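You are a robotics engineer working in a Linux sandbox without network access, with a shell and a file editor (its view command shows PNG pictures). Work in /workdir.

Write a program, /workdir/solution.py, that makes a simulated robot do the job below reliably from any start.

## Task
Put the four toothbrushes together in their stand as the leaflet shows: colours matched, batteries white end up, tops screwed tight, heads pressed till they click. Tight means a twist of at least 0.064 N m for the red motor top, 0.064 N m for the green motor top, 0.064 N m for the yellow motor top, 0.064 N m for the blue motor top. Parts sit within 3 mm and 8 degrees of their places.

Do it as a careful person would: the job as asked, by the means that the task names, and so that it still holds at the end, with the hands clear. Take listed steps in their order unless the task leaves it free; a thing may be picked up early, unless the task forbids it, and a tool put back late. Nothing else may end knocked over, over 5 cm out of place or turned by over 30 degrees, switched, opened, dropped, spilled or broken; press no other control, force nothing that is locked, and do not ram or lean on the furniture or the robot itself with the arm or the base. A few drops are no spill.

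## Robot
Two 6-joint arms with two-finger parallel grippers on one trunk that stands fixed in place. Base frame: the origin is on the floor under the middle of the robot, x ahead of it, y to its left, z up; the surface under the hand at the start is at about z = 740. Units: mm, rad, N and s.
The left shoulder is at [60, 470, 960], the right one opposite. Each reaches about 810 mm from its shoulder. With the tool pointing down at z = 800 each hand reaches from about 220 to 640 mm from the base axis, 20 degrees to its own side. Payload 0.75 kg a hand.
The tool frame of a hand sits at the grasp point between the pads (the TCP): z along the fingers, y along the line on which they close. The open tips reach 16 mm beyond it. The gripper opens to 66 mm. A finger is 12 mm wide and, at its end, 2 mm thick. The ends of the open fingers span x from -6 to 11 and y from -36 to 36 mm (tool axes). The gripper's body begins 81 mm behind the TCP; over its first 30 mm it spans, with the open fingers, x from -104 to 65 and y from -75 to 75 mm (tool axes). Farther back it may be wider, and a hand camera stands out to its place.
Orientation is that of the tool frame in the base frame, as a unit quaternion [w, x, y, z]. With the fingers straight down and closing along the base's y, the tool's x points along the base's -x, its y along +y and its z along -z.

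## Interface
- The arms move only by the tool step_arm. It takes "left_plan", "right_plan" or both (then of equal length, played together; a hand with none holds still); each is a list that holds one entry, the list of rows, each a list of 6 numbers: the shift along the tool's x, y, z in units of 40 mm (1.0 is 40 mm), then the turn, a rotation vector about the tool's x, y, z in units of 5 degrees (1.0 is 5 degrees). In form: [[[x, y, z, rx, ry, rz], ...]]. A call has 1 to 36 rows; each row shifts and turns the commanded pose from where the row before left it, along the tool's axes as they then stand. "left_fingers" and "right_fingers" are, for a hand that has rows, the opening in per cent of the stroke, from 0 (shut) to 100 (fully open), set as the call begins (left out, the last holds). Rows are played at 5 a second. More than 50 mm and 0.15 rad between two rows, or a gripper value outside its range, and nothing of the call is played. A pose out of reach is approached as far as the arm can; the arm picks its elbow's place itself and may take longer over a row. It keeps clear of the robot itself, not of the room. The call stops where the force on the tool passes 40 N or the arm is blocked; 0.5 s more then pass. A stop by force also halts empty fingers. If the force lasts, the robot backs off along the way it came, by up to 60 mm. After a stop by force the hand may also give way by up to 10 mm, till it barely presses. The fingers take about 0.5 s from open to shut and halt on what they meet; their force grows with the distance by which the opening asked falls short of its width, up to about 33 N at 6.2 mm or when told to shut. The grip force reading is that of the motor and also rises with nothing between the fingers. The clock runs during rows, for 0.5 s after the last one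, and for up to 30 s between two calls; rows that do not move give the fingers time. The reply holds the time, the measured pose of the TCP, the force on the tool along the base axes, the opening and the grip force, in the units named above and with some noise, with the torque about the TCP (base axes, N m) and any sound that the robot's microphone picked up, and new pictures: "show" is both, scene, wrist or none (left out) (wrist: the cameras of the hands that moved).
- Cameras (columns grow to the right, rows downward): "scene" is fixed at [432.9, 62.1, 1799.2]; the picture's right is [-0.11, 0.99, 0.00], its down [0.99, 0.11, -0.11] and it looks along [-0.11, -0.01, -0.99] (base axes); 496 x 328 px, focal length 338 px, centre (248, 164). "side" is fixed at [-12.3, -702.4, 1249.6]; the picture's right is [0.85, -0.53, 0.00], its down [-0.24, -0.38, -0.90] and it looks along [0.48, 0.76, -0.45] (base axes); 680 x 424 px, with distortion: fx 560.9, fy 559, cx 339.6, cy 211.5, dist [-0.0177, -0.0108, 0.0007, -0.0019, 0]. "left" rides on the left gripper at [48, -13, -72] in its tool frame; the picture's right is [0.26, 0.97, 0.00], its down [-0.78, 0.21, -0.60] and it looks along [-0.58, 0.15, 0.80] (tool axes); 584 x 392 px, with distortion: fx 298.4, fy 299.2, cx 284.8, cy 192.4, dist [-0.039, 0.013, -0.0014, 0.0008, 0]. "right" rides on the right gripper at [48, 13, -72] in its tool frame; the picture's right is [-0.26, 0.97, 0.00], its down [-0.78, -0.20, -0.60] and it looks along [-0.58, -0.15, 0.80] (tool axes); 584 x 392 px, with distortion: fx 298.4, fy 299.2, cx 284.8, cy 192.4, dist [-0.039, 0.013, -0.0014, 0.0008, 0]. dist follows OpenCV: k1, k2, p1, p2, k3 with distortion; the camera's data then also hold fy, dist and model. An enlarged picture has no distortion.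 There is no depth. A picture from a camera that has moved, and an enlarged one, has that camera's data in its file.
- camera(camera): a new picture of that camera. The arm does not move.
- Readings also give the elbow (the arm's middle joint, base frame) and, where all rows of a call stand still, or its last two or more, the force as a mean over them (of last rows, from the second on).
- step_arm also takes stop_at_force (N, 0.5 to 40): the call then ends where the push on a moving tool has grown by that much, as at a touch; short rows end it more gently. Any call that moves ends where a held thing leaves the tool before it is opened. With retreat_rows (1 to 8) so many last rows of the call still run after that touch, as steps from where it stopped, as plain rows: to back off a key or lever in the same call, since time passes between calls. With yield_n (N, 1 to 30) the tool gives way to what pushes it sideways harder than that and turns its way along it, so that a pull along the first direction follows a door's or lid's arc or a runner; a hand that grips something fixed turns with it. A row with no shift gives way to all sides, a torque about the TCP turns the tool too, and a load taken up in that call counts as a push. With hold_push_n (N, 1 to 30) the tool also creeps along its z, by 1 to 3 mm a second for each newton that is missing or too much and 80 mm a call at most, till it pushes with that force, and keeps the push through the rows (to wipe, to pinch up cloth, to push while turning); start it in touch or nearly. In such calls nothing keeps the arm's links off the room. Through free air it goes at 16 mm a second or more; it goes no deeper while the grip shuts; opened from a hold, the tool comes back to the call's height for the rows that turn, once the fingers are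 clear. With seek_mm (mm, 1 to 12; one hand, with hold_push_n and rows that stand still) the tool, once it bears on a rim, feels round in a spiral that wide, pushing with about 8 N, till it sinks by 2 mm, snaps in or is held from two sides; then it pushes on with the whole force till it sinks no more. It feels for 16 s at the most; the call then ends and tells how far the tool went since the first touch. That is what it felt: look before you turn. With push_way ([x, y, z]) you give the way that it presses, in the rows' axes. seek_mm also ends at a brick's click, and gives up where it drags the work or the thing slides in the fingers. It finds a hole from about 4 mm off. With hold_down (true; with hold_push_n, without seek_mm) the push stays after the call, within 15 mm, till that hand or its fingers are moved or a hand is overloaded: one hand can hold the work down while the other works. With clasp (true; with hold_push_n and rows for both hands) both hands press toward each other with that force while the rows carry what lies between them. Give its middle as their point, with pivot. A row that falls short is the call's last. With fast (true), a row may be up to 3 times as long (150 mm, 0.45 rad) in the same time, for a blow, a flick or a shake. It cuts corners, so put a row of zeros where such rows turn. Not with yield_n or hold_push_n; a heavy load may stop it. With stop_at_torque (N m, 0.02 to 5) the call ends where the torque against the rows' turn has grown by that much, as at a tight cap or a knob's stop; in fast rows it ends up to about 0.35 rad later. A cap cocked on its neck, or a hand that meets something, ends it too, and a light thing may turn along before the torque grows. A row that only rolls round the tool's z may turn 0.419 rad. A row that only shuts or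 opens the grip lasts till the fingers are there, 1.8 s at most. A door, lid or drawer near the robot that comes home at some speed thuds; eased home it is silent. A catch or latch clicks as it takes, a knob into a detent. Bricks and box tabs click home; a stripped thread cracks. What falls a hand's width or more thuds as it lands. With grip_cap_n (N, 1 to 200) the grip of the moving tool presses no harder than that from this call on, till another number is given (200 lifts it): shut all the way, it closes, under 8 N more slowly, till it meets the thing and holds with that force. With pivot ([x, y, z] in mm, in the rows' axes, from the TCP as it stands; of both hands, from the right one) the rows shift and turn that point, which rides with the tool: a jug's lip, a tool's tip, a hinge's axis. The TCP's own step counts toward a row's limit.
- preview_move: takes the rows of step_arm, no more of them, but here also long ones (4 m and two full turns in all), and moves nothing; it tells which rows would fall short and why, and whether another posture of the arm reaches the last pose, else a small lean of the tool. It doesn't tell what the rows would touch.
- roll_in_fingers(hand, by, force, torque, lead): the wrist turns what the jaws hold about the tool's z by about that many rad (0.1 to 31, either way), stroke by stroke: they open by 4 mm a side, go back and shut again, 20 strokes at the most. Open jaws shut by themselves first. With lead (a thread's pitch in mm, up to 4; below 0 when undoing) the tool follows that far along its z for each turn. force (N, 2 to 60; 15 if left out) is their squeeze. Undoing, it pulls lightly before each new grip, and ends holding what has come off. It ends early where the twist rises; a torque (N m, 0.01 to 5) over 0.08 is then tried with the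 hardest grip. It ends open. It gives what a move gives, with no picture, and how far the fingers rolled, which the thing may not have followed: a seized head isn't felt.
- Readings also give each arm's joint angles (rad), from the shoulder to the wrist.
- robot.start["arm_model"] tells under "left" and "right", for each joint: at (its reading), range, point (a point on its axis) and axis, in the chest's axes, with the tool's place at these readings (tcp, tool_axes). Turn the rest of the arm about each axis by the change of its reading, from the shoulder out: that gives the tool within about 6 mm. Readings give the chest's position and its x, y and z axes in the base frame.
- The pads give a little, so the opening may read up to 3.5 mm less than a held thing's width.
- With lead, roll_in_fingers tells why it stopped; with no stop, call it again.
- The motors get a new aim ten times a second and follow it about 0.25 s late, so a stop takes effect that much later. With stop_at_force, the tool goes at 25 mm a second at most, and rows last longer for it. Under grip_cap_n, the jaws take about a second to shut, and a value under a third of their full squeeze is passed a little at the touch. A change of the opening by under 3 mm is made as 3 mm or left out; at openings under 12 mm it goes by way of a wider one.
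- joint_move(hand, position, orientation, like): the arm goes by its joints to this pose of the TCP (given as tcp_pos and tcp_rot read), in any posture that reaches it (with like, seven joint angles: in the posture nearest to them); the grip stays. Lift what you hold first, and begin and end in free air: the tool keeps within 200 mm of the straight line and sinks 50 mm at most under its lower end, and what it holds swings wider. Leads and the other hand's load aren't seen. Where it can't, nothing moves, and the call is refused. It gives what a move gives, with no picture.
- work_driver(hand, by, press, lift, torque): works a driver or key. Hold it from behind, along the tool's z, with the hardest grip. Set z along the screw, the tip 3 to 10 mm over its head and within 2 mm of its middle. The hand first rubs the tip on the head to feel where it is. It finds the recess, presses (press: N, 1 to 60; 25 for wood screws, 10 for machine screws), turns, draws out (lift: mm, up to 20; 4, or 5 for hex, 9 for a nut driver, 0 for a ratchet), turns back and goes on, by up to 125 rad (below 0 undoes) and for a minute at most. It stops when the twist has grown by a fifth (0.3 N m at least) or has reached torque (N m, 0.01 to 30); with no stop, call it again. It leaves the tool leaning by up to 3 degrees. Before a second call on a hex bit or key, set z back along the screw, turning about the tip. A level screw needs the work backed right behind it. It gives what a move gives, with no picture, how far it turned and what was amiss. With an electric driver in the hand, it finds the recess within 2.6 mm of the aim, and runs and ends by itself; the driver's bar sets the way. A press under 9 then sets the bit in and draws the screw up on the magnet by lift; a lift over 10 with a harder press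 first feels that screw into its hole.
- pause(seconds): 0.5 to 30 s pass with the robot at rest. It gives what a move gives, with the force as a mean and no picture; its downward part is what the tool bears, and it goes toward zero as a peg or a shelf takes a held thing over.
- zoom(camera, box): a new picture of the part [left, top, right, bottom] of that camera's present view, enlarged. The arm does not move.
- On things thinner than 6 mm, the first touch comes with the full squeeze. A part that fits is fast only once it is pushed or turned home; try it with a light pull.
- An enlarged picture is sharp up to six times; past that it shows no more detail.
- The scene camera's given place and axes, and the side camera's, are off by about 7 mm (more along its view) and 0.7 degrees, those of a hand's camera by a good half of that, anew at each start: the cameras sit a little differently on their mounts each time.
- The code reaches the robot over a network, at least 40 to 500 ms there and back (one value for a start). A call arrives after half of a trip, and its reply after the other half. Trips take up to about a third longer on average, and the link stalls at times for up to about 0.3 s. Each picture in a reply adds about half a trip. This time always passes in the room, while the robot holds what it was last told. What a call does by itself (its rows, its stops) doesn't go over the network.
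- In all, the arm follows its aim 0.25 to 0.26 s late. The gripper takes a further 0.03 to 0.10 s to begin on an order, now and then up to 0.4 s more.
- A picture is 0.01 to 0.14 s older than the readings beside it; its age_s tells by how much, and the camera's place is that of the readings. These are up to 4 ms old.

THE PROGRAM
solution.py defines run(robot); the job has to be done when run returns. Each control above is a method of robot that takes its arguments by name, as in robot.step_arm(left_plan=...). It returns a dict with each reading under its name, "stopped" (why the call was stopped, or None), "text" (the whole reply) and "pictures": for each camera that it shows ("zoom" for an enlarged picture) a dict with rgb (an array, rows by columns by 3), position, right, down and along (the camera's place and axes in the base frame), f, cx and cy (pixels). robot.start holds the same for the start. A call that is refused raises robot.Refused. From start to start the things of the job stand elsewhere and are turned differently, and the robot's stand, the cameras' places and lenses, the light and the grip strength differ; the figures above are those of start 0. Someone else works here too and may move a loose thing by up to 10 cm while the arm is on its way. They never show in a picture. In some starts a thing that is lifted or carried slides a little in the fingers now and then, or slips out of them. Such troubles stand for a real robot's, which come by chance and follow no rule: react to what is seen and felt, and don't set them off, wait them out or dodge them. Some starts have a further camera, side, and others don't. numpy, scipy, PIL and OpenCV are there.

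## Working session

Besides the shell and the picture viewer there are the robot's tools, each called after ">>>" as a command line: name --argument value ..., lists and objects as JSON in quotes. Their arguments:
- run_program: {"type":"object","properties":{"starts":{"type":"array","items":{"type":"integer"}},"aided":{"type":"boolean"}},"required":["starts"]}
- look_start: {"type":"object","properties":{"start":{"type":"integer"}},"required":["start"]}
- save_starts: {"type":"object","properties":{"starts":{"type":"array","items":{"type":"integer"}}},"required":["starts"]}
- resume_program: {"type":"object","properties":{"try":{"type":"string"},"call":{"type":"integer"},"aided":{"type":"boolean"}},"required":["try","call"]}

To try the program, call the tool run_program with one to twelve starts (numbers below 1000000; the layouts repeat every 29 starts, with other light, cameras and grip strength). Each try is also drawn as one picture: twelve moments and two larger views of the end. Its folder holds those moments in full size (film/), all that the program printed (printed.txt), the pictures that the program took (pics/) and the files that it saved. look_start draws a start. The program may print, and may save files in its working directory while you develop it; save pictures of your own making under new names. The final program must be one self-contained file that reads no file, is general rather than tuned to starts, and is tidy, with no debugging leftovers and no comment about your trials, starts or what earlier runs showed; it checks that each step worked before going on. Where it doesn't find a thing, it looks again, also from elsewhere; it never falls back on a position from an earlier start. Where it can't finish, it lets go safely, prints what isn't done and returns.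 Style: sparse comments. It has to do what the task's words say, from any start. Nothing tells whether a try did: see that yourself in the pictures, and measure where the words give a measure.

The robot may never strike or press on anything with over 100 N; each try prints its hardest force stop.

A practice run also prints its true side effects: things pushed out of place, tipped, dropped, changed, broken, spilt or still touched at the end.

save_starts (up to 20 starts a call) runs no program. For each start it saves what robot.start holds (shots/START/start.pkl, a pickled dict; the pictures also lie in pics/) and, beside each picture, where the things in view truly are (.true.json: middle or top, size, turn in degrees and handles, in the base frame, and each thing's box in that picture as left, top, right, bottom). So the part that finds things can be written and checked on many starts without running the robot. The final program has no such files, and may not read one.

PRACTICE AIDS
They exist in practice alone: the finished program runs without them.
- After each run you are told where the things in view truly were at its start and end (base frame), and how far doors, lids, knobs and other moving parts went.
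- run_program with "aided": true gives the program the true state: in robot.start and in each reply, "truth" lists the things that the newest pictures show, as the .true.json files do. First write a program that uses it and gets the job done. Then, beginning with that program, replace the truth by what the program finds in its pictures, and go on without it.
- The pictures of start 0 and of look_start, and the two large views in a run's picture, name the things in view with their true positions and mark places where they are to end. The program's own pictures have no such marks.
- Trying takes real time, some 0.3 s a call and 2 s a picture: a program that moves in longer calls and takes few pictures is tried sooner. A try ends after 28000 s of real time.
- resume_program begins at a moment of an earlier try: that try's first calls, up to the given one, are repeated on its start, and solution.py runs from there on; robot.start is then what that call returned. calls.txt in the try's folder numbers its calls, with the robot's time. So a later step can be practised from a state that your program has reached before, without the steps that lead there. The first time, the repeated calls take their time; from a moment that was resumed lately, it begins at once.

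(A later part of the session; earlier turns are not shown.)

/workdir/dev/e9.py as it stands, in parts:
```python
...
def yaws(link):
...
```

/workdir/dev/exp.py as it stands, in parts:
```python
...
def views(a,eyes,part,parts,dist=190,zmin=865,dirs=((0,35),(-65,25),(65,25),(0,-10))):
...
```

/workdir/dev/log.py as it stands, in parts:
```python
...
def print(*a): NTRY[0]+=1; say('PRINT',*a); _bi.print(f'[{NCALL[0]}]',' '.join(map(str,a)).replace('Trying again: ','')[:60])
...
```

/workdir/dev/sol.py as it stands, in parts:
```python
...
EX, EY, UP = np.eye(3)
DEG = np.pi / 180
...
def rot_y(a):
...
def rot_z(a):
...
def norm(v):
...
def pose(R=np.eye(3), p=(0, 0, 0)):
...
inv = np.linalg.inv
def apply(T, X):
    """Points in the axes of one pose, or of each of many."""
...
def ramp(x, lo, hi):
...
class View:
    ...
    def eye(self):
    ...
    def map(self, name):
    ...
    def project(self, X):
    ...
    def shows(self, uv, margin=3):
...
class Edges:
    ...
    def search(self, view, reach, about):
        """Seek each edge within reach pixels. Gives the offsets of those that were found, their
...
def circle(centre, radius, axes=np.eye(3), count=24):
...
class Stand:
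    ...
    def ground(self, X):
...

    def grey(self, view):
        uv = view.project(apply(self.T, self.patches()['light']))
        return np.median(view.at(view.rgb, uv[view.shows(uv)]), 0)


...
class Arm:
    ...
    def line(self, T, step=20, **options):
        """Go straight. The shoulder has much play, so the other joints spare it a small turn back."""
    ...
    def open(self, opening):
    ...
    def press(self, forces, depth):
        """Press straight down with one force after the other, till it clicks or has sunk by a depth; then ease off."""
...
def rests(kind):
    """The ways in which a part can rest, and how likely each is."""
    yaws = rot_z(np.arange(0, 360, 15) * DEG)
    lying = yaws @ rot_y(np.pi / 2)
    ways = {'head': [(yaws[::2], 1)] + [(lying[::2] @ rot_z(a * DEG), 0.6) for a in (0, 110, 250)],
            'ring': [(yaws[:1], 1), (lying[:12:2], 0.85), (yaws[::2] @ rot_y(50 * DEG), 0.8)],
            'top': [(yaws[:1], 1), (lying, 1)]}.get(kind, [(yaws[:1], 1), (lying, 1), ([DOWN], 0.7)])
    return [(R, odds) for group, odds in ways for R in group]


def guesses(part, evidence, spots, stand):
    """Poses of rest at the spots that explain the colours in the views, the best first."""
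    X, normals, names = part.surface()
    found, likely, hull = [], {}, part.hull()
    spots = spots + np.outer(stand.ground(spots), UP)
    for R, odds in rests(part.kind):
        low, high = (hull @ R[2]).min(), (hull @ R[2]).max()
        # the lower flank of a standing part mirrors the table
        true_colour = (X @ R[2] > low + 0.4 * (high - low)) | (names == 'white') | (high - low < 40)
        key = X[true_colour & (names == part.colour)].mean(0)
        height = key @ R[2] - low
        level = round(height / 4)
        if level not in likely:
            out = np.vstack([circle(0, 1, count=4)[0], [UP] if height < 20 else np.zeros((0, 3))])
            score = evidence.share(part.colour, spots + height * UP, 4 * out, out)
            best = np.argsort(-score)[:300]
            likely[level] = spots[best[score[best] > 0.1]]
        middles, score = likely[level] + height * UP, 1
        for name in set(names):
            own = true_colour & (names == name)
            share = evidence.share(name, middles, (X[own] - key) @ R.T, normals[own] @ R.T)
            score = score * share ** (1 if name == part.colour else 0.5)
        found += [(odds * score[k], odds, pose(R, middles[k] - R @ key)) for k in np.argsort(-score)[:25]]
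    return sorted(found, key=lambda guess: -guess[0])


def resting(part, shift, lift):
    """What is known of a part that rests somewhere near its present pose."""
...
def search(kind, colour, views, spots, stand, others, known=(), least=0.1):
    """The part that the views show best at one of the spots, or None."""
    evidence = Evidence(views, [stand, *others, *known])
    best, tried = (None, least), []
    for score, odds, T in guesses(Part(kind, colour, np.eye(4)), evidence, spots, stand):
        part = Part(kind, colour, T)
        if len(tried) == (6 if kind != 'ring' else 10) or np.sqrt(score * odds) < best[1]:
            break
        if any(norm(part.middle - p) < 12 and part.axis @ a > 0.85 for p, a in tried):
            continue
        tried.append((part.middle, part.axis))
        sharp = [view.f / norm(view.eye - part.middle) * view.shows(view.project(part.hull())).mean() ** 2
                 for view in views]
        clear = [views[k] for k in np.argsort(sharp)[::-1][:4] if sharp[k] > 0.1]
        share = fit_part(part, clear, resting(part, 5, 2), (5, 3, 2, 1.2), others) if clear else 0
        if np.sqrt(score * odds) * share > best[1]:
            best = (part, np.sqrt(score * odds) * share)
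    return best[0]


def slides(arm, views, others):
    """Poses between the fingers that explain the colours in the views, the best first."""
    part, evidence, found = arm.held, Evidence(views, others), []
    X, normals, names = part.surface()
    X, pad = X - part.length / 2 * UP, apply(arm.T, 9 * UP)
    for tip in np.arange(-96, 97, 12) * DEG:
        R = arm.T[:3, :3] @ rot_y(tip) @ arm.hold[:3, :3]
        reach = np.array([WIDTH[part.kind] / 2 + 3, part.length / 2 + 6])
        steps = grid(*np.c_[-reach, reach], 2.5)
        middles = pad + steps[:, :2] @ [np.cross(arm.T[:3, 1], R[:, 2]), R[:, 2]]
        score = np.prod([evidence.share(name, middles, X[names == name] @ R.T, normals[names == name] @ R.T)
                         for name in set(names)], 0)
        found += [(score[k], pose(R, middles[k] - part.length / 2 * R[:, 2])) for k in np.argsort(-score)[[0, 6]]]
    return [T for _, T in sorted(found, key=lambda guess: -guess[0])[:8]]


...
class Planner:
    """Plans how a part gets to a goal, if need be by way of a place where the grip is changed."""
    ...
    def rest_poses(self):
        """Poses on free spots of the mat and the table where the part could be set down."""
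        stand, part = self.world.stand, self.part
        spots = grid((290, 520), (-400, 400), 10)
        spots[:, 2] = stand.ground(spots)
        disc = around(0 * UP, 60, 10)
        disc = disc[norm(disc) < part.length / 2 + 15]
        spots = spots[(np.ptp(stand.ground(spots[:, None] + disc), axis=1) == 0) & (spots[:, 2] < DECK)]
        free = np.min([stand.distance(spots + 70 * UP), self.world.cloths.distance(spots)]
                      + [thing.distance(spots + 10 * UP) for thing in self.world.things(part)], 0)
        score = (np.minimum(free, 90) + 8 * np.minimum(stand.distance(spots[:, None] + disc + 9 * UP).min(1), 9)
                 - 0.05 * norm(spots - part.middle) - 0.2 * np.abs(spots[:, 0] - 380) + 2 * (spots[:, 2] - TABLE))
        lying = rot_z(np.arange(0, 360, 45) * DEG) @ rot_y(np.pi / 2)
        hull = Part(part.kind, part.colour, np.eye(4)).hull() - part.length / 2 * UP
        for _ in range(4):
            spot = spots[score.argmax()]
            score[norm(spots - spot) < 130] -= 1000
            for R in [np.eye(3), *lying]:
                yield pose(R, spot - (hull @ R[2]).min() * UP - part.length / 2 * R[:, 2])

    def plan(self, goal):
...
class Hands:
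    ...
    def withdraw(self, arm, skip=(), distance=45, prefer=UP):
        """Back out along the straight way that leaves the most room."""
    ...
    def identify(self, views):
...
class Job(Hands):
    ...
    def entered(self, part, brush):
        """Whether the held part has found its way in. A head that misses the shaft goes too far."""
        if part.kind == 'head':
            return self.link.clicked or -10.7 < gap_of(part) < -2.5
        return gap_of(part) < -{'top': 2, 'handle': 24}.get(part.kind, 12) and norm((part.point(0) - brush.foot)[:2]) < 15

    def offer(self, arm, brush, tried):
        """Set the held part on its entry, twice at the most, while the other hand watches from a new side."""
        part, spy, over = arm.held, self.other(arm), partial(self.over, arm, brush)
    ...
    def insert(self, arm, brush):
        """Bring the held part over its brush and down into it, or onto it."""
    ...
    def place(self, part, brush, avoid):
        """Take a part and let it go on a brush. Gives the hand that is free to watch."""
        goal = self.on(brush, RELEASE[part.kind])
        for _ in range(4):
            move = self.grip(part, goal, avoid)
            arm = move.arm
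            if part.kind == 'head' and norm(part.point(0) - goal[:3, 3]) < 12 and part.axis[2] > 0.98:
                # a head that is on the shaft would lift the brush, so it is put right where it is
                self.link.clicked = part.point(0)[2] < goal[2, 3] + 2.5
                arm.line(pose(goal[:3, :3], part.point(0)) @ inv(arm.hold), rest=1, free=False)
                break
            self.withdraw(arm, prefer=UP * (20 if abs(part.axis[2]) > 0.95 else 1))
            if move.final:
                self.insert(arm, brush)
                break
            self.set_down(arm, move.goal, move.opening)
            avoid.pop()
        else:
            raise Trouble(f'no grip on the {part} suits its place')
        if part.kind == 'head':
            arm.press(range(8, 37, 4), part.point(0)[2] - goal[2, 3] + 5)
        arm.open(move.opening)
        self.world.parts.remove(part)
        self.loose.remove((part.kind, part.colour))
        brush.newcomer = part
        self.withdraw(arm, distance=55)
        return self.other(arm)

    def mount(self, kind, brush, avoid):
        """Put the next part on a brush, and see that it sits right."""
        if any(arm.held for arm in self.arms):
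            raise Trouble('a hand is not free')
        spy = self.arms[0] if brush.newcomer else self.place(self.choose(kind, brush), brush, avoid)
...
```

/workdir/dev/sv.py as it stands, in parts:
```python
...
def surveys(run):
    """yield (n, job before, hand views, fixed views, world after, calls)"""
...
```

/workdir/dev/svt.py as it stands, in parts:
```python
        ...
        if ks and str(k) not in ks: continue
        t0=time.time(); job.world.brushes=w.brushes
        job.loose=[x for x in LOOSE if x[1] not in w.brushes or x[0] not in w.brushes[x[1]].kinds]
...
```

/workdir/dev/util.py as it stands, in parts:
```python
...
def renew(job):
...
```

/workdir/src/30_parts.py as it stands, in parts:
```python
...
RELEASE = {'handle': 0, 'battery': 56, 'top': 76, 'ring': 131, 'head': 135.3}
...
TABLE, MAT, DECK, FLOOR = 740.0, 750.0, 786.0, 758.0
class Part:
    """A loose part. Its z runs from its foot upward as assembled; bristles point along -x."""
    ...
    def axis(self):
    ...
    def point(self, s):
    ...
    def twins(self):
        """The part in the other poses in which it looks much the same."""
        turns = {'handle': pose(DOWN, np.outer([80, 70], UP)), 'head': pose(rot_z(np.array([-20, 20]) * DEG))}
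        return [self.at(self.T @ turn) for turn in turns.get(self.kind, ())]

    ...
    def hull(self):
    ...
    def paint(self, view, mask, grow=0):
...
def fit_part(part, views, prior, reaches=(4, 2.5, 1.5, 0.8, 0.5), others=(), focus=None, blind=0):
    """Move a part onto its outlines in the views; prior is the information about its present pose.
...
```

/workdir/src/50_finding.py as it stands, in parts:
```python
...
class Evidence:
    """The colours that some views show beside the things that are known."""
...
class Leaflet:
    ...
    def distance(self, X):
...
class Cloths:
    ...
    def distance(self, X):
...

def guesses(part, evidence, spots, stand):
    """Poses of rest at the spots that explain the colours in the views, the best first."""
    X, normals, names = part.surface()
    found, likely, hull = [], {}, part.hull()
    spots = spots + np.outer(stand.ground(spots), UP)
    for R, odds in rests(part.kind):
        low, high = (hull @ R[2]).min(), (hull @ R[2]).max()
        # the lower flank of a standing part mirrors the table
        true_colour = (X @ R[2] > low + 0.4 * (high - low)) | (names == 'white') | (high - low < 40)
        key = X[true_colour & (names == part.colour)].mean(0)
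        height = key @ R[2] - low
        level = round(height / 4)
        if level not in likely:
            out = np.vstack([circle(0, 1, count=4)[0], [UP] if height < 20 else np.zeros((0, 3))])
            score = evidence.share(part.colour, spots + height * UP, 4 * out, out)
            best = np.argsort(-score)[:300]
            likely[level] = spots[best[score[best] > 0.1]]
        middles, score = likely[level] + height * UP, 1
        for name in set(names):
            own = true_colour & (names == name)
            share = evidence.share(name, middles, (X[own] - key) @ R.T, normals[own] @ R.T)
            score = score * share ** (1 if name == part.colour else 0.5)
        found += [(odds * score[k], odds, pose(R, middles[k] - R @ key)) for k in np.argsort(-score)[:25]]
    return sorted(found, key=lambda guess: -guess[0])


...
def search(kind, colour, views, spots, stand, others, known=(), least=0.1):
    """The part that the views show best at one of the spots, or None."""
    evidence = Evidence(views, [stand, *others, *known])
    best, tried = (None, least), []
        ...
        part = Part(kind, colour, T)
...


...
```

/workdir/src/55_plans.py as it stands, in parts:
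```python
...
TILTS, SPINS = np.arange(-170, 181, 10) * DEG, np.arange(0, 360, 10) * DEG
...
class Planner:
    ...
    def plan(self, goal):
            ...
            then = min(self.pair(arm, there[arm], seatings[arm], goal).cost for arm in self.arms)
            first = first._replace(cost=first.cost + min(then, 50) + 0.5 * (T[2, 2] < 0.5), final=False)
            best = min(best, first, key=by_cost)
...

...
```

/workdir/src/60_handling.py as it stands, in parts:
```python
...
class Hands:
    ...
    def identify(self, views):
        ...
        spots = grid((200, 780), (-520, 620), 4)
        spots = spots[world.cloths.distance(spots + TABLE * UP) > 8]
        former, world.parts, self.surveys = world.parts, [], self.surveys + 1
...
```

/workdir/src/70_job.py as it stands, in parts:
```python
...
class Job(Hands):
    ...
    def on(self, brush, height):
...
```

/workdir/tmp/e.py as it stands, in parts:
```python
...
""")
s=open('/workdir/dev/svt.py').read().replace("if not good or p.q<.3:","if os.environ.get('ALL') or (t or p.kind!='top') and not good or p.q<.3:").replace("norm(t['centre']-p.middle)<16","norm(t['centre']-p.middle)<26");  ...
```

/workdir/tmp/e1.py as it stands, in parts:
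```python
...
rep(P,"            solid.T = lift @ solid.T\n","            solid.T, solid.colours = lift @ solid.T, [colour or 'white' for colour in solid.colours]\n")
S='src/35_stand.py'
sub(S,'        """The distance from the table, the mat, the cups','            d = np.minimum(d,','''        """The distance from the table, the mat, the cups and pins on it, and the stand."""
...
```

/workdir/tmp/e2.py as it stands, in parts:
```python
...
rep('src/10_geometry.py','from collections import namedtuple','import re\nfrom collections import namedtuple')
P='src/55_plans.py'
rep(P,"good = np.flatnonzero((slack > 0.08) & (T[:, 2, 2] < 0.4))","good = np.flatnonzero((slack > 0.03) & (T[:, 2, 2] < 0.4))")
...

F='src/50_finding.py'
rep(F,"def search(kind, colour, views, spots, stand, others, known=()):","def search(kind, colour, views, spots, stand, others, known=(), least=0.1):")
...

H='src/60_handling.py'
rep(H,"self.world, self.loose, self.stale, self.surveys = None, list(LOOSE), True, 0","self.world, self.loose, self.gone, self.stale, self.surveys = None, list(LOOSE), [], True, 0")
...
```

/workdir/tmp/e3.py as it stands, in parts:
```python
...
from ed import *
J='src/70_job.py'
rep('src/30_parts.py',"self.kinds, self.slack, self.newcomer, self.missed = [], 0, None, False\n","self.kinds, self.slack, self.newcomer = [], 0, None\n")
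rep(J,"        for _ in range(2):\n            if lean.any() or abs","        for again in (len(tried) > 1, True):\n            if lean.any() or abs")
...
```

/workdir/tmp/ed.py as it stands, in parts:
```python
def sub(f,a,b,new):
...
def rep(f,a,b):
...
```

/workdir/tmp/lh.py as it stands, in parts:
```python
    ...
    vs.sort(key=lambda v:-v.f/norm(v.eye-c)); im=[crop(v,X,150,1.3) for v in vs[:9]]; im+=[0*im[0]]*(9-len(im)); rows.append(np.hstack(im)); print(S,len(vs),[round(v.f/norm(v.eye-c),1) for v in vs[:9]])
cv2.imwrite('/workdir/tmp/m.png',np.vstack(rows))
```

```bash
cd /workdir && cat > tmp/e4.py <<'EOF'
import sys; sys.path.insert(0,'/workdir/tmp')
from ed import *
F='src/50_finding.py'
rep(F,"""    ways = {'head': [(yaws[::2], 1)] + [(lying[::2] @ rot_z(a * DEG), 0.6) for a in (0, 110, 250)],
""","""    ways = {'head': [(yaws[::2], 1)],
""")
rep(F,"def guesses(",'''def lying_heads(evidence, spots, stand):
    """A lying head mostly hides its bristles, so it is sought as a white bar on darker ground."""
    def stands_out(inside, outside):
        return evidence.share('bright', spots, inside) - evidence.share('bright', spots, outside)

    for view in evidence.views:
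        stand.mark_bright(view)
    spots = spots[np.argsort(-stands_out(circle(0, 2, count=4)[0], circle(0, 18, count=12)[0]))[:300]]
    widths = [(-22, 4.5), (-14, 4.5), (-6, 4.5), (2, 4), (10, 3), (18, 1.5), (26, 1.5), (37, 4)]
    inside, outside = (np.array([(0, side * (y + margin), z) for z, y in widths for side in (-1, 1)]) for margin in (0, 6))
    outside = np.vstack([outside, [[0, 0, -30], [0, 0, 49]] * 2])
    for R in rot_z(np.arange(0, 360, 10) * DEG) @ rot_y(-87 * DEG):
        score = stands_out(inside @ R.T, outside @ R.T)
        yield from ((max(score[k], 0), 0.6, pose(R, spots[k] - 25 * R[:, 2])) for k in np.argsort(-score)[:10])


def guesses(''')
rep(F,"    return sorted(found, key=lambda guess: -guess[0])\n\n\ndef resting",'''    if part.kind == 'head':
        found += lying_heads(evidence, spots + 8 * UP, stand)
    return sorted(found, key=lambda guess: -guess[0] * guess[1])


def resting''')
rep(F,"found += [(odds * score[k], odds, pose(R, middles[k] - R @ key))","found += [(score[k], odds, pose(R, middles[k] - R @ key))")
sub(F,"    for score, odds, T in guesses(","def slides(",'''    for score, odds, T in guesses(Part(kind, colour, np.eye(4)), evidence, spots, stand):
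        part, weight = Part(kind, colour, T), np.sqrt(score) * odds
        if len(tried) == (6 if kind != 'ring' else 10):
            break
        if weight < best[1] or any(norm(part.middle - p) < 12 and part.axis @ a > 0.85 for p, a in tried):
            continue
        tried.append((part.middle, part.axis))
        sharp = [view.f / norm(view.eye - part.middle) * view.shows(view.project(part.hull())).mean() ** 2
                 for view in views]
        clear = [views[k] for k in np.argsort(sharp)[::-1][:4] if sharp[k] > 0.1]
        share = fit_part(part, clear, resting(part, 5, 2), (5, 3, 2, 1.2), others) if clear else 0
        if weight * share > best[1]:
            best = (part, weight * share)
    return best[0]


''')
rep('src/35_stand.py',"    def grey(self, view):",'''    def mark_bright(self, view):
        """Give a view a map of the white that is not the stand's own grey."""
        body, white, value = np.zeros_like(view.hidden), view.map('white'), view.rgb.max(-1)
        view.paint(body, apply(self.T, np.array(list(product((-42, 42), (-127, 127), (MAT, DECK))))), 1)
        level = np.percentile(np.r_[value[body * white > 0.5], 1], 70)
        view.maps['bright'] = np.float32(white * np.where(body, ramp(value / level, 1.1, 1.25), 1))

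    def grey(self, view):''')
rep('src/30_parts.py',"pose(rot_z(np.array([-20, 20]) * DEG))","pose(rot_z(np.array([-90, -20, 20, 90, 180]) * DEG))")
P='src/55_plans.py'
rep(P,"        lying = rot_z(np.arange(0, 360, 45) * DEG) @ rot_y(np.pi / 2)\n","        yaws = rot_z(np.arange(0, 360, 45) * DEG)\n        turns = yaws if part.kind == 'head' else [np.eye(3), *yaws @ rot_y(np.pi / 2)]\n")
rep(P,"for R in [np.eye(3), *lying]:","for R in turns:")
J='src/70_job.py'
sub(J,"            if part.kind == 'head' and norm(part.point(0)","            self.withdraw(arm, prefer=UP * (20",'''            # a head that is on the shaft would lift the brush, so it is put right where it is
            on_shaft = part.kind == 'head' and norm(part.point(0) - goal[:3, 3]) < 12 and part.axis[2] > 0.98
            if on_shaft:
                break
''')
sub(J,"        if part.kind == 'head':\n            arm.press","        self.withdraw(arm, distance=55)\n        return self.other",'''        self.world.parts.remove(part)
        self.loose.remove((part.kind, part.colour))
        arm.held, brush.newcomer, high = None, part, part.point(0)[2] - goal[2, 3]
        if on_shaft:
            self.link.clicked = high < 2.5
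            arm.line(pose(goal[:3, :3], part.point(0)) @ inv(arm.hold), rest=1, free=False)
        if part.kind == 'head':
            arm.press(range(8, 37, 4), high + 5)
        arm.open(move.opening)
''')
rep('dev/svt.py',"t0=time.time(); job.world.brushes=w.brushes","t0=time.time(); job.world.brushes=w.brushes; renew(job); job.world.parts=[]")
EOF
python3 tmp/e4.py && python3 build.py && python3 dev/names.py dev/sol.py; export OMP_NUM_THREADS=1 OPENBLAS_NUM_THREADS=1 ALL=1; (python3 dev/svt.py 117:1:2:3 118:3:4 121:6:7 > tmp/r1.txt 2>&1) & (python3 dev/svt.py 120:1:2 127:1:2 122:2:3 123:4:5 > tmp/r2.txt 2>&1); wait; cat tmp/r1.txt tmp/r2.txt | cut -c1-260
```

```text
unused globals ['angle']
unknown attrs ['BACK', 'CELL', 'CORNER', 'HALF', 'HIGH', 'Refused', 'SIZE', '_replace', 'arm', 'final', 'give', 'goal', 'poses', 'start', 'sweep']
long lines 7 lines 2214
117 1 896 2/2 4s cloth [np.int64(587), np.int64(832)] head[  90 -175]t0q0.56 ?head[ 145 -179]t88q0.12
117 2 997 2/2 3s cloth [np.int64(521), np.int64(733)] ?head[142  54]t85q0.17 ?head[143 -43]t89q0.14
117 3 1017 2/2 4s cloth [np.int64(791), np.int64(906)] ?head[-6 -1]t0q0.14 ?head[ 143 -179]t83q0.11
118 3 1112 1/1 4s cloth [np.int64(761), np.int64(833)] head[-105   13]t90q0.37
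118 4 1134 1/1 4s cloth [np.int64(592), np.int64(803)] head[-106   12]t91q0.35
121 6 904 1/1 2s cloth [np.int64(704), np.int64(867)] head[ 90 172]t0q0.35
121 7 925 1/1 2s cloth [np.int64(622), np.int64(835)] head[ 89 174]t0q0.26
120 1 907 4/4 10s cloth [np.int64(622), np.int64(844)] head[  88 -175]t0q0.44 head[ 87 173]t0q0.38 head[ 54 222]t88q0.37 ?head[ -32 -387]t0q0.23
120 2 929 4/4 8s cloth [np.int64(526), np.int64(753)] head[ 87 174]t0q0.55 head[ 54 222]t88q0.41 head[  87 -175]t0q0.31 ?head[ -31 -387]t0q0.27
127 1 831 4/4 7s cloth [np.int64(520), np.int64(853)] head[  89 -175]t0q0.56 head[ 89 233]t0q0.38 head[ 90 174]t0q0.30 head[-41 -85]t95q0.19
127 2 852 4/4 7s cloth [np.int64(495), np.int64(773)] head[ 90 175]t0q0.53 head[ 89 233]t0q0.53 head[  91 -175]t0q0.51 ?head[149  37]t92q0.22
122 2 1145 1/1 3s cloth [np.int64(542), np.int64(780)] ?head[-102  -14]t89q0.35
122 3 1167 1/1 2s cloth [np.int64(799), np.int64(909)] ?head[-102  -14]t88q0.37
123 4 1188 1/1 2s cloth [np.int64(549), np.int64(909)] head[ 89 173]t0q0.30
123 5 1209 1/1 2s cloth [np.int64(506), np.int64(759)] head[ 91 172]t0q0.25
```

```bash
cd /workdir && cat > tmp/e5.py <<'EOF'
import sys; sys.path.insert(0,'/workdir/tmp')
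from ed import *
F='src/50_finding.py'
rep(F,'''    if part.kind == 'head':
        found += lying_heads(evidence, spots + 8 * UP, stand)
    return sorted(found, key=lambda guess: -guess[0] * guess[1])
''','''    return found
''')
rep(F,'''    """Poses of rest at the spots that explain the colours in the views, the best first."""''','''    """Poses of rest at the spots, with how well they explain the colours in the views and their odds."""''')
rep(F,'''    spots = spots + np.outer(stand.ground(spots), UP)
    for R, odds''','''    for R, odds''')
rep(F,"def guesses(part, evidence, spots, stand):","def guesses(part, evidence, spots):")
sub(F,"    evidence = Evidence(views, [stand, *others, *known])","        part, weight =",'''    spots = spots + np.outer(stand.ground(spots), UP)
    found = guesses(Part(kind, colour, np.eye(4)), Evidence(views, [stand, *others, *known]), spots)
    if kind == 'head':
        found += lying_heads(Evidence(views, [*others, *known]), spots + 8 * UP, stand)
    best, tried = (None, least), []
    for score, odds, T in sorted(found, key=lambda guess: -guess[0] * guess[1]):
''')
rep('src/60_handling.py',"spots = spots[world.cloths.distance(spots + TABLE * UP) > 8]","spots = spots[(world.cloths.distance(spots + TABLE * UP) > 8) & (world.leaflet.distance(spots + TABLE * UP) > 8)]")
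EOF
python3 tmp/e5.py && python3 build.py; export OMP_NUM_THREADS=1 OPENBLAS_NUM_THREADS=1 ALL=1; (python3 dev/svt.py 117:1:2:3:4 124:1:2 125:1:2 > tmp/r1.txt 2>&1) & (python3 dev/svt.py 127:1:2:3 123:3:6 118:2 121:3:5 > tmp/r2.txt 2>&1); wait; cat tmp/r1.txt tmp/r2.txt | sed -E 's/cloth \[[^]]*\]//' | cut -c1-260
```

```text
117 1 896 2/2 2s  head[  90 -175]t0q0.56 head[-33  66]t100q0.26
117 2 997 1/2 2s  head[-33  67]t99q0.25
117 3 1017 2/2 2s  head[-32  63]t89q0.18 ?head[-6 -1]t0q0.14
117 4 1038 2/2 2s  head[-33  66]t100q0.26 head[1 8]t82q0.17
124 1 1062 4/4 5s  head[  88 -236]t0q0.54 head[ 87 174]t1q0.46 head[ 88 234]t0q0.43 head[  88 -177]t0q0.41
124 2 1084 4/4 4s  head[ 88 233]t1q0.52 head[  88 -236]t0q0.52 head[  88 -176]t0q0.44 head[ 87 175]t1q0.43
125 1 1010 3/4 4s  head[  89 -175]t0q0.56 head[ 89 233]t0q0.53 head[ 89 172]t0q0.41
125 2 1031 3/4 3s  head[  90 -175]t0q0.57 head[ 90 175]t0q0.49 head[ 90 233]t0q0.39
127 1 831 4/4 4s  head[  89 -175]t0q0.56 head[ 89 233]t0q0.38 head[ 90 174]t0q0.30 head[-41 -85]t95q0.20
127 2 852 4/4 4s  head[ 90 175]t0q0.53 head[ 89 233]t0q0.53 head[  91 -175]t0q0.51 head[-40 -86]t101q0.31
127 3 880 4/4 4s  head[  89 -175]t0q0.53 head[ 89 172]t0q0.34 head[ 87 230]t0q0.27 head[-41 -86]t93q0.19
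123 3 1135 2/2 3s  head[ 90 232]t0q0.48 head[ 88 174]t0q0.28
123 6 1230 1/1 2s  head[ 90 173]t0q0.26
118 2 776 4/4 5s  head[  88 -176]t0q0.60 head[ 90 234]t0q0.59 head[ 89 174]t0q0.51 ?head[ -13 -366]t95q0.31
121 3 748 4/4 3s  head[  89 -235]t0q0.62 head[  90 -175]t0q0.59 head[ 90 172]t0q0.43 head[ 90 232]t0q0.41
121 5 855 2/2 2s  head[ 89 234]t0q0.55 head[ 90 174]t0q0.50
```

```bash
cd /workdir && cat > tmp/lp.py <<'EOF'
import sys; sys.path.insert(0,'/workdir/dev')
from sv import *
gd=lambda G: round(np.arctan2(-G[2,0],-G[2,2])/DEG)
for S,k in((117,4),(118,3),(118,2),(120,1),(127,2),(122,2)):
    run=f'/workdir/runs/033_start{S}'
    for j,(n,job,hands,fixed,w,calls) in enumerate(surveys(run)):
        if j==k: break
    job.world.brushes=w.brushes; renew(job); job.world.parts=[]; job.loose=[('head','cyan')]*sum('head' not in b.kinds for b in w.brushes.values())
    job.identify(hands+fixed); b=[b for b in w.brushes.values() if 'head' not in b.kinds][0]
    for p in job.world.parts:
        if p.axis[2]<.9:
            t=time.time(); o=[]
            for _ in range(3):
                try: m=Planner(job.world,job.arms,p).plan(job.on(b,RELEASE['head']))
                except Trouble as e: o.append(str(e)); break
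                o.append(f"{m.arm.side} {m.cost:.1f} tilt{gd(m.take)} {'final' if m.final else m.goal[:3,3].round()}")
                if m.final: break
                p.T=m.goal
            print(S,k,o,round(time.time()-t,1))
EOF
export OMP_NUM_THREADS=1 OPENBLAS_NUM_THREADS=1; python3 tmp/lp.py
```

```text
117 4 ['left 10.7 tilt40 [390. 280. 750.]', 'left 5.0 tilt40 final'] 1.5
117 4 ['there is no way to take the head'] 7.4
118 3 ['left 8.3 tilt50 [340. 340. 750.]', 'left 3.9 tilt20 final'] 1.4
118 2 ['right 8.5 tilt60 [ 340. -220.  750.]', 'right 3.9 tilt10 final'] 0.9
120 1 ['left 9.4 tilt50 [430. 350. 750.]', 'left 4.5 tilt30 final'] 1.3
127 2 ['right 15.3 tilt60 [ 340. -220.  750.]', 'right 3.7 tilt20 final'] 2.5
122 2 ['there is no way to take the head'] 6.5
```

```bash
cd /workdir && python3 - <<'EOF'
import sys; sys.path.insert(0,'/workdir/tmp')
from ed import *
rep('src/55_plans.py',"        turns = yaws if part.kind == 'head' else [np.eye(3), *yaws @ rot_y(np.pi / 2)]\n","""        turns = [np.eye(3), *yaws @ rot_y(np.pi / 2)]
        if part.kind == 'head':
            turns = [*yaws, *yaws @ part.T[:3, :3]][:16 if part.axis[2] < 0.9 else 8]
""")
EOF
python3 build.py; export OMP_NUM_THREADS=1 OPENBLAS_NUM_THREADS=1; python3 tmp/lp.py; sed -n '/def offer/,/def turn_top/p' src/70_job.py
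```

```text
117 4 ['left 10.7 tilt40 [390. 280. 750.]', 'left 5.0 tilt40 final'] 1.2
117 4 ['there is no way to take the head'] 10.6
118 3 ['left 8.3 tilt50 [340. 340. 750.]', 'left 3.9 tilt20 final'] 1.9
118 2 ['right 8.5 tilt60 [ 340. -220.  750.]', 'right 3.9 tilt10 final'] 1.2
120 1 ['left 9.4 tilt50 [430. 350. 750.]', 'left 4.5 tilt30 final'] 1.8
127 2 ['right 13.8 tilt70 [ 325. -190.  773.]', 'right 8.0 tilt60 final'] 3.2
122 2 ['right 53.6 tilt90 [ 471. -209.  760.]', 'right 53.4 tilt90 [ 471. -209.  760.]', 'right 53.4 tilt90 [ 471. -209.  760.]'] 34.4
    def offer(self, arm, brush, tried):
        """Set the held part on its entry, twice at the most, while the other hand watches from a new side."""
        part, spy, over = arm.held, self.other(arm), partial(self.over, arm, brush)
        kind, entry, clear = part.kind, ENTRY[part.kind], brush.proud(part.kind)
        fall = 4 + int(entry - min(RELEASE[kind], entry - 3)) // 3
        way, lean = plan_draw(self.world, arm, self.on(brush, entry))
        poses = [arm.T, over(clear + 10, lean=lean), over(RELEASE[kind] - entry)]
        tried.append(self.watch(spy, brush.point(entry + 5), [brush, part], poses, tried))
        seen = self.sight(arm, brush, {spy: tried[-1], arm: self.view(arm)})
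        if self.askew(arm, brush):
            raise Trouble(f'the {part} has slid too far in the fingers')
        way, lean = plan_draw(self.world, arm, self.on(brush, entry), spy.bulk())
        before, beyond = np.outer(DRAW[kind], way)
        for again in (len(tried) > 1, True):
            if lean.any() or abs(gap_of(part) - clear - 22) > 8 or norm((part.point(0) - brush.foot)[:2]) > 6:
                arm.line(over(clear + 16, lean=lean), 6)
            arm.line(over(clear + 7, lean=lean), 4, rest=2)
            if not self.sight(arm, brush) and not seen:
                raise Trouble(f'the {part} is not seen in the fingers')
            arm.settle(over(clear + 3.5, before * (not clear), lean), 2.5, 1 if lean.any() else 0.7, 2)
            if clear:
                # the top first passes over the battery, which then keeps it from straying
                arm.line(over(3.5, lean=lean), 2, rest=1, free=False)
                arm.line(over(3, before, lean), 2, free=False)
            if not clear or gap_of(part) < 5.3:
                arm.line(over(-1.5, before, lean), 2, free=False)
                if lean.any():
                    arm.draw([over(-1, beyond, lean), over(-1, beyond * 0.7), over(-1)], fall)
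                else:
                    arm.bear_down(2.5, rest=fall)
                if not self.entered(part, brush) and kind != 'head' and (again or not clear):
                    arm.bear_down(4, rest=3, seek_mm=3)
                if clear:
                    self.sight(arm, brush)
                if self.entered(part, brush):
                    return
            arm.line(shifted(arm.T, (clear + 16 - gap_of(part)) * UP), 6)
        raise Trouble(f'the {part} does not go in')

    def insert(self, arm, brush):
        """Bring the held part over its brush and down into it, or onto it."""
        part, clear, tried = arm.held, brush.proud(arm.held.kind), []
        self.link.clicked = False
        for left in (2, 1, 0):
            self.travel(arm, self.over(arm, brush, clear + 26))
            try:
                return self.offer(arm, brush, tried)
            except Trouble:
                held = arm.reading('gripper_width') > 2
                if held and self.entered(part, brush):
                    return
                if not (held and left) or self.askew(arm, brush):
                    raise
            arm.line(shifted(arm.T, max(clear + 26 - gap_of(part), 0) * UP), 8)

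    def inspect(self, spy, brush, part):
        """Look for a part that was let go on a brush, if need be from more sides. True if it is there."""
        seat, tried = SEAT[part.kind], []
        part.T, part.covered = self.on(brush, seat), FLOOR + (ENTRY[part.kind] + 1) * (part.kind in ('handle', 'battery'))
        for count in range(4):
            if count or np.abs(spy.q - PARK).max() < 0.3:
                spy = self.other(spy) if count % 2 else spy
                self.park(self.other(spy))
                tried.append(self.watch(spy, brush.point(max(seat + 15, ENTRY[part.kind] + 5)), [brush], tried=tried))
            close = self.eyes.close_up(spy, swollen(np.vstack([part.hull(), brush.point(seat - 20)]), 12))
            self.align(spy, close, brush, seat)
            prior, others = certainty([0.4, 0.4, 3, 0.5, 0.5, 15]), self.world.things(brush)
            share, best = best_fit(lambda trial: (fit_part(trial, [close], prior, others=others), trial),
                                   [part.at(shifted(part.T, lift * UP)) for lift in (0, 5, 10, 16)], 0.03)
            if share > 0.48:
                part.T = best.T
                break
        part.covered = -np.inf
        return share > 0.48

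    def turn_top(self, brush, stroke, alone):
```

```bash
cd /workdir && python3 - <<'EOF'
import sys; sys.path.insert(0,'/workdir/tmp')
from ed import *
rep('src/55_plans.py',"            first = first._replace(cost=first.cost + min(then, 50) +","""            raising = min((there[arm] + self.own)[:, np.abs(TILTS) < 1.1].min() for arm in self.arms)
            first = first._replace(cost=first.cost + min(then, 30 + raising, 50) +""")
EOF
python3 build.py; export OMP_NUM_THREADS=1 OPENBLAS_NUM_THREADS=1; sed -i 's/for S,k in(.*/for S,k in((122,2),):/' tmp/lp.py; python3 tmp/lp.py; cat dev/one.py; rm -f tmp/resume.txt; python3 build.py log.py one.py; python3 dev/names.py solution.py
```

```text
122 2 ['right 35.5 tilt90 [ 361. -299.  760.]', 'right 8.2 tilt50 [ 390. -280.  750.]', 'right 4.3 tilt30 final'] 18.4
import inspect as _ins
def _assemble(self):
    brushes = [self.world.brushes[self.world.stand.colours[(START//29) % 4]]]
    for kind in SEAT:
        while waiting := [brush for brush in brushes if kind not in brush.kinds or brush.slack]:
            brush = waiting[0]
            if brush.slack:
                self.attempt(self.run_down if brush.slack > 1 else self.tighten, brush, tries=3)
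                continue
            self.attempt(self.mount, kind, brush, [], tries=3)
Job.assemble=_assemble
Job.report=lambda s:None
_ins1=Job.insert
def _ins3(self,arm,brush):
    for k in range(3 if arm.held.kind in('handle','battery','top') else 1):
        if k:
            part=arm.held
            arm.line(shifted(arm.T,(ENTRY[part.kind]+max(brush.length-ENTRY[part.kind],0)+22-(part.point(0)[2]-FLOOR))*UP),6)
        _ins1(self,arm,brush)
Job.insert=_ins3Traceback (most recent call last):
  File "/workdir/dev/names.py", line 5, in <module>
    exec(code,ns)
    ~~~~^^^^^^^^^
  File "x", line 2221, in <module>
ValueError: invalid literal for int() with base 10: '/workdir'
```

```bash
cd /workdir && python3 - <<'EOF'
s=open('dev/one.py').read(); open('dev/one.py','w').write(s[:s.index('_ins1=')])
EOF
python3 build.py log.py one.py; python3 dev/names.py dev/sol.py
```

```text
unused globals ['angle']
unknown attrs ['BACK', 'CELL', 'CORNER', 'HALF', 'HIGH', 'Refused', 'SIZE', '_replace', 'arm', 'final', 'give', 'goal', 'poses', 'start', 'sweep']
long lines 8 lines 2217
```

>>> run_program --starts '[29]' --aided true

```text
start 29: the program ran to its end; ended at 655 s after 269 calls; force stops 0; side effects: none; picture: runs/034_start29/film.png
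truly, at the start (base frame, mm): red brush handle middle [608.0, 299.0, 780.0], turned 82.0 degrees; purple battery middle [399.0, 305.0, 775.0], turned 27.0 degrees; red name ring middle [344.0, 148.0, 754.0], turned -23.0 degrees; green brush handle middle [510.0, 325.0, 790.0], turned -52.0 degrees; purple battery middle [350.0, 21.0, 775.0], turned 140.0 degrees; green name ring middle [347.0, 319.0, 754.0], turned 96.0 degrees; yellow brush handle middle [451.0, -252.0, 790.0], turned 2.0 degrees; purple battery middle [407.0, -212.0, 775.0], turned 81.0 degrees; yellow name ring middle [308.0, -177.0, 754.0], turned 86.0 degrees; blue brush handle middle [589.0, -293.0, 780.0], turned -51.0 degrees; purple battery middle [315.0, 66.0, 775.0], turned -60.0 degrees; blue name ring middle [345.0, -204.0, 754.0], turned 136.0 degrees; red motor top middle [540.0, 276.0, 763.0], turned -84.0 degrees; white brush head middle [513.0, 183.0, 784.0], turned -90.0 degrees; green motor top middle [624.0, 259.0, 753.0], turned 42.0 degrees; white brush head middle [513.0, 243.0, 784.0], turned -90.0 degrees
truly, at the end (base frame, mm): red brush handle middle [608.0, 299.0, 780.0], turned 82.0 degrees; purple battery middle [399.0, 305.0, 775.0], turned 27.0 degrees; red name ring middle [344.0, 148.0, 754.0], turned -23.0 degrees; green brush handle middle [510.0, 325.0, 790.0], turned -52.0 degrees; purple battery middle [350.0, 21.0, 775.0], turned 140.0 degrees; green name ring middle [347.0, 319.0, 754.0], turned 96.0 degrees; yellow brush handle middle [434.0, -22.0, 798.0], turned 15.0 degrees; purple battery middle [434.0, -22.0, 821.0], turned -146.0 degrees; yellow name ring middle [434.0, -22.0, 889.0], turned -115.0 degrees; blue brush handle middle [589.0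, -293.0, 780.0], turned -51.0 degrees; purple battery middle [315.0, 66.0, 775.0], turned -60.0 degrees; blue name ring middle [345.0, -204.0, 754.0], turned 136.0 degrees; red motor top middle [538.0, 276.0, 763.0], turned -171.0 degrees; white brush head middle [514.0, 183.0, 784.0], turned -90.0 degrees; green motor top middle [624.0, 259.0, 753.0], turned 42.0 degrees; white brush head middle [514.0, 243.0, 784.0], turned -90.0 degrees
[204] the straight way is out of reach.
[267] All four toothbrushes are put together.
```

```bash
cd /workdir && ./lv 034_start29 186 270 "settle|view|plan" | cut -c1-210
```

```text
[188 492s]  top z 6.05 [0.63] 
[192 503s] === MOUNT ring yellow brush
[192 503s]  plan yellow ring right cost 4.20 take -10 give -10 open 26.80 tip s 3.43 
[193 508s]  view 231_right unlocated
[194 508s]  measure yellow ring True moved [-1.   2.1 -0. ] tilt 0 nudge [ 0.   0.  -0.1] [0.89, 0.88, 0.9, 0.61, 0.88, 0.09, 0.88, 0.92] TRUE [308.0, -177.0, 754.0] t0 y86.0
[194 508s]  plan yellow ring right cost 3.72 take -10 give -10 open 26.80 tip s 3.43 
[195 511s]  settle [-0.8 -0.9 -0.5] n 1 bend 1.58
[196 513s]  settle [-0.1 -1.   0.1] n 1 bend 1.59
[197 514s]  closed 15.90 28.20
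[198 516s]  insert
[199 522s]   offer
[199 522s]    draw way [-0.7  0.7  0. ] lean 0.00
[200 527s]     view 239_left innov [ 0.4  0.9 -0.3] nudge [ 0.4  0.9 -0.3]
[200 527s]    watch left from [ 12. 173.  65.]
[201 527s]    view 240_right innov [-0.4 -1.  -0.2] nudge [-0.3 -0.8 -0.1]
[201 527s]    align left [-0.7 -0.2  0.7] [0.74]
[201 527s]    align right [-0.8 -0.6  0.2] [0.79]
[201 527s]    held True foot [-0.6 -0.8  0.3] turn [ 1.2 -2.3  0. ] [0.75] [0.66, 0.74] TRUE [433.0, -23.0, 938.0] t1 y-116.0
[201 527s]    draw way [-0.7  0.7  0. ] lean 0.00
[204 530s]    align left [-0.7 -0.7  2. ] [0.84]
[204 530s]    align right [ 7.   3.4 -3.1] [0.61]
[204 530s]    held True foot [-5.8 -2.6  1.2] turn [  7.3 -11.8   0.6] [0.47, 0.31, 0.58, 0.38, 0.49, 0.47, 0.33, 0.56, 0.5] [0.13, 0.76] TRUE [436.0, -22.0, 918.0] t3 y-117.0
[204 530s]     !! settle the straight way is out of reach
[204 530s]    !! offer the straight way is out of reach
[204 530s]   !! insert the straight way is out of reach
[204 530s]  !! mount the straight way is out of reach
[204 530s] PRINT Trying again: the straight way is out of reach.
[204 530s] let_go
[205 532s]  put_away
[205 532s]   set_down
[207 544s]    view 247_right innov [ 0.3 -2.1 -0.5] nudge [ 0.3 -1.7 -0.3]
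[207 544s]    held True foot [ 1.  -1.9  0.2] turn [11.9 -6.1  0.1] [0.87] [0.87] TRUE [320.0, -58.0, 798.0] t17 y94.0
[208 544s]    held True foot [-1.6 -0.7  0.1] turn [ 1.7 -1.  -0. ] [0.9] [0.9] TRUE [320.0, -58.0, 798.0] t17 y94.0
[211 549s]    bear 1.50  moved [ 0.   0.6 -8.1] foot [-112.8  -26.3   -7.4] F [-2.0, -2.7, 2.8] Tq [-0.12, 0.13, -0.03]
[213 551s] === MOUNT ring yellow brush
[213 551s]  plan yellow ring right cost 4.08 take -10 give -10 open 26.80 tip s 3.43 
[214 554s]  view 254_right innov [ 0.2 -1.5 -0.3] nudge [ 0.3 -1.  -0.2]
[215 554s]  measure yellow ring True moved [0.4 0.4 0.1] tilt 0 nudge [ 0.3 -1.   0.3] [0.85, 0.83, 0.84, 0.14, 0.89, 0.05, 0.83, 0.88] TRUE [322.0, -49.0, 754.0] t0 y93.0
[215 554s]  plan yellow ring right cost 4.05 take -10 give -10 open 26.80 tip s 3.43 
[216 557s]  settle [-1.7 -0.8  0.2] n 1 bend 0.92
[220 561s]  settle [ 0.2 -0.4 -0.9] n 4 bend 0.95
[221 562s]  settle [-0.5 -0.2 -0.2] n 1 bend 0.97
[222 564s]  closed 15.90 27.90
[223 565s]  insert
[224 571s]   offer
[224 571s]    draw way [-0.7  0.7  0. ] lean 0.00
[225 577s]     view 266_left innov [ 0.2  1.5 -0.2] nudge [ 0.2  1.5 -0.2]
[225 577s]    watch left from [ 12. 177.  64.]
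[226 577s]    view 267_right innov [-0.3 -0.7 -0.4] nudge [-0.3 -0.6 -0.3]
[226 577s]    align left [-0.6 -0.3  0.9] [0.74]
[226 577s]    align right [-0.7 -0.5  0.2] [0.76]
[226 577s]    held True foot [-0.3 -0.4  0.3] turn [ 0.8 -1.8 -0. ] [0.76] [0.69, 0.73] TRUE [433.0, -21.0, 938.0] t1 y-121.0
[226 577s]    draw way [-0.7  0.7  0. ] lean 0.00
[229 580s]    align left [-0.1 -0.7  1.7] [0.82]
[229 580s]    align right [0. 0. 0.] [0.47]
[229 580s]    held True foot [ 0.2 -0.   0. ] turn [ 3.6 -4.5  0.1] [0.68] [0.65, 0.61] TRUE [434.0, -20.0, 921.0] t1 y-120.0
[233 585s]    settle [-0.1  0.2  3.7] n 4 bend 0.08
[236 589s]    bear 2.50  moved [  1.2  -0.  -22.5] foot [  1.6  -0.3 126.7] F [6.9, 9.3, 10.2] Tq [-0.05, 0.14, 0.04]
[239 592s]   align left [ 0.1 -0.2  0.2] [0.92]
[239 592s]  inspect yellow ring True [ 0.1  0.  -0.7] [ -0.9  -0.7 -10.3] [0.67, 0.24, 0.12, 0.07] TRUE [434.0, -22.0, 889.0] t0 y-121.0
[239 592s] === MOUNT head yellow brush
[239 592s]  plan head right cost 4.10 take 20 give 20 open 24.10 tip s 10.42 
[241 605s]  view 282_right unlocated
[242 605s]  measure head True moved [-1. -1.  0.] tilt 0 nudge [0.  0.  0.1] [0.94, 0.94, 0.94, 0.94, 0.05, 0.94, 0.94, 0.57] TRUE [514.0, 183.0, 784.0] t0 y-90.0
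[242 605s]  plan head right cost 3.75 take 20 give 20 open 24.10 tip s 10.42 
[244 610s]  settle [-0.1 -0.1  0.1] n 2 bend 1.48
[245 612s]  settle [-0.2  0.6  0.3] n 1 bend 1.47
[246 613s]  closed 12.90 28.10
[247 614s]  insert
[248 618s]   offer
[248 618s]    draw way [-0.7  0.7  0. ] lean 0.00
[249 624s]     view 291_left innov [ 0.3  1.6 -0.8] nudge [ 0.3  1.6 -0.8]
[249 624s]    watch left from [ 13. 187.  31.]
[250 624s]    view 292_right innov [-0.9 -0.1  0.2] nudge [-0.8 -0.   0.1]
[250 624s]    align left [-0.5 -0.3  1.6] [0.8]
[250 624s]    align right [-0.2 -0.5 -0.1] [0.72]
[250 624s]    held True foot [1.1 0.4 0.4] turn [-0.2  0.3 -0.4] [0.88, 0.58, 0.73, 0.81, 0.6, 0.65] [0.72, 0.49] TRUE [514.0, 183.0, 784.0] t0 y-90.0
[250 624s]    draw way [-0.7  0.7  0. ] lean 0.00
[253 626s]    align left [-0.1 -0.1  0.4] [0.59]
[253 626s]    align right [ 0.4 -0.1  0.4] [0.82]
[253 626s]    held True foot [ 0.3  0.2 -1.4] turn [ 0.  -0.2  0.6] [0.94, 0.64, 0.87, 0.93, 0.62, 0.67] [0.72, 0.59] TRUE [514.0, 183.0, 784.0] t0 y-90.0
[256 631s]    settle [ 0.1 -0.3 -1. ] n 3 bend 0.80
[258 634s]    bear 2.50  moved [ 0.8  1.  -3.6] foot [  0.8   1.  144.6] F [1.4, 1.6, 6.5] Tq [-0.01, 0.02, -0.04]
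[263 640s]   > ['heard: snap']
[264 641s]  press True [ -0.1  -1.  -10.2]
[267 644s]   align left [ 0.2 -0.4  0.9] [0.82]
[267 644s]  inspect head True [-0.1  0.1  0.2] [ 0.  -0.4 -2.2] [0.94, 0.94, 0.78, 0.7, 0.66, 0.94, 0.94, 0.7, 0.73] TRUE [514.0, 183.0, 784.0] t0 y-90.0
[267 644s] PRINT All four toothbrushes are put together.
[269 655s] END wall 1526.23 cpu 50.43
```

```bash
cd /workdir && export OMP_NUM_THREADS=1 OPENBLAS_NUM_THREADS=1; ONLY=ring SHOW="204 229" python3 dev/replay.py 034_start29 ring | head -4;  ONLY=ring NOSHAFT=1 python3 dev/replay.py 034_start29 ring | head -4; python3 - <<'EOF'
import re,glob,numpy as np
rows=[]
for f in sorted(glob.glob('/workdir/runs/033*/log.txt')):
    L=open(f).read().split('\n'); kind=''
    for i,l in enumerate(L):
        m=re.search(r'=== (MOUNT )?(\w+)',l)
        if m: kind=m[2]
        if ' held ' in l and ' align ' in L[i-1] and ' align ' in L[i-2] and ' view ' not in L[i-3]:
            for k in(1,2):
                m=re.search(r'align (\w+) \[(.*?)\] \[(.*?)\]',L[i-k]); d=np.array(m[2].split(),float)
                rows.append((np.linalg.norm(d[:2]),d[2],float(m[3] or 0),kind,f[-11:-8],l.split()[0],m[1]))
rows.sort(reverse=True); print(len(rows),np.percentile([r[0] for r in rows],[50,90,97]).round(1))
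for r in rows[:12]: print(round(r[0],1),*r[1:])
EOF
```

```text
t29 201 rin F 1 [-0.   0.7 -0.5  1.1] [0.74, 0.79, 0.73] 3
t29 204 rin   1 [ 0.6  0.  -0.1  0.5] [0.84, 0.61, 0.47, 0.27] 11
t29 226 rin F 1 [ 0.2 -0.   0.1  0.8] [0.74, 0.76, 0.76] 3
t29 229 rin   1 [-0.   0.2  0.1  6.4] [0.82, 0.47, 0.68] 3
t29 201 rin F 1 [-0.   0.7 -0.5  1.1] [0.83, 0.78, 0.74] 3
t29 204 rin   1 [ 1.1 -6.9 -0.7 10.8] [0.87, 0.62, 0.54, 0.36] 11
t29 226 rin F 1 [0.2 0.  0.  0.8] [0.84, 0.76, 0.76] 3
t29 229 rin   1 [-0.1  0.2 -0.2  6. ] [0.86, 0.47, 0.66] 3
594 [0.7 1.7 2.4]
4.5 0.7 0.59 top 116 [384 left
3.5 -2.4 0.75 battery 126 [629 left
3.4 -0.9 0.56 battery 126 [411 left
3.3 -0.1 0.53 ring 125 [921 right
3.3 -1.6 0.77 battery 126 [220 left
3.2 -1.6 0.73 battery 126 [525 left
3.1 1.0 0.63 top 125 [340 right
2.9 -2.3 0.72 battery 126 [399 left
2.9 1.4 0.87 battery 125 [189 right
2.8 -2.1 0.67 battery 126 [651 left
2.7 0.9 0.52 ring 125 [889 right
2.7 1.3 0.9 battery 124 [198 right
```

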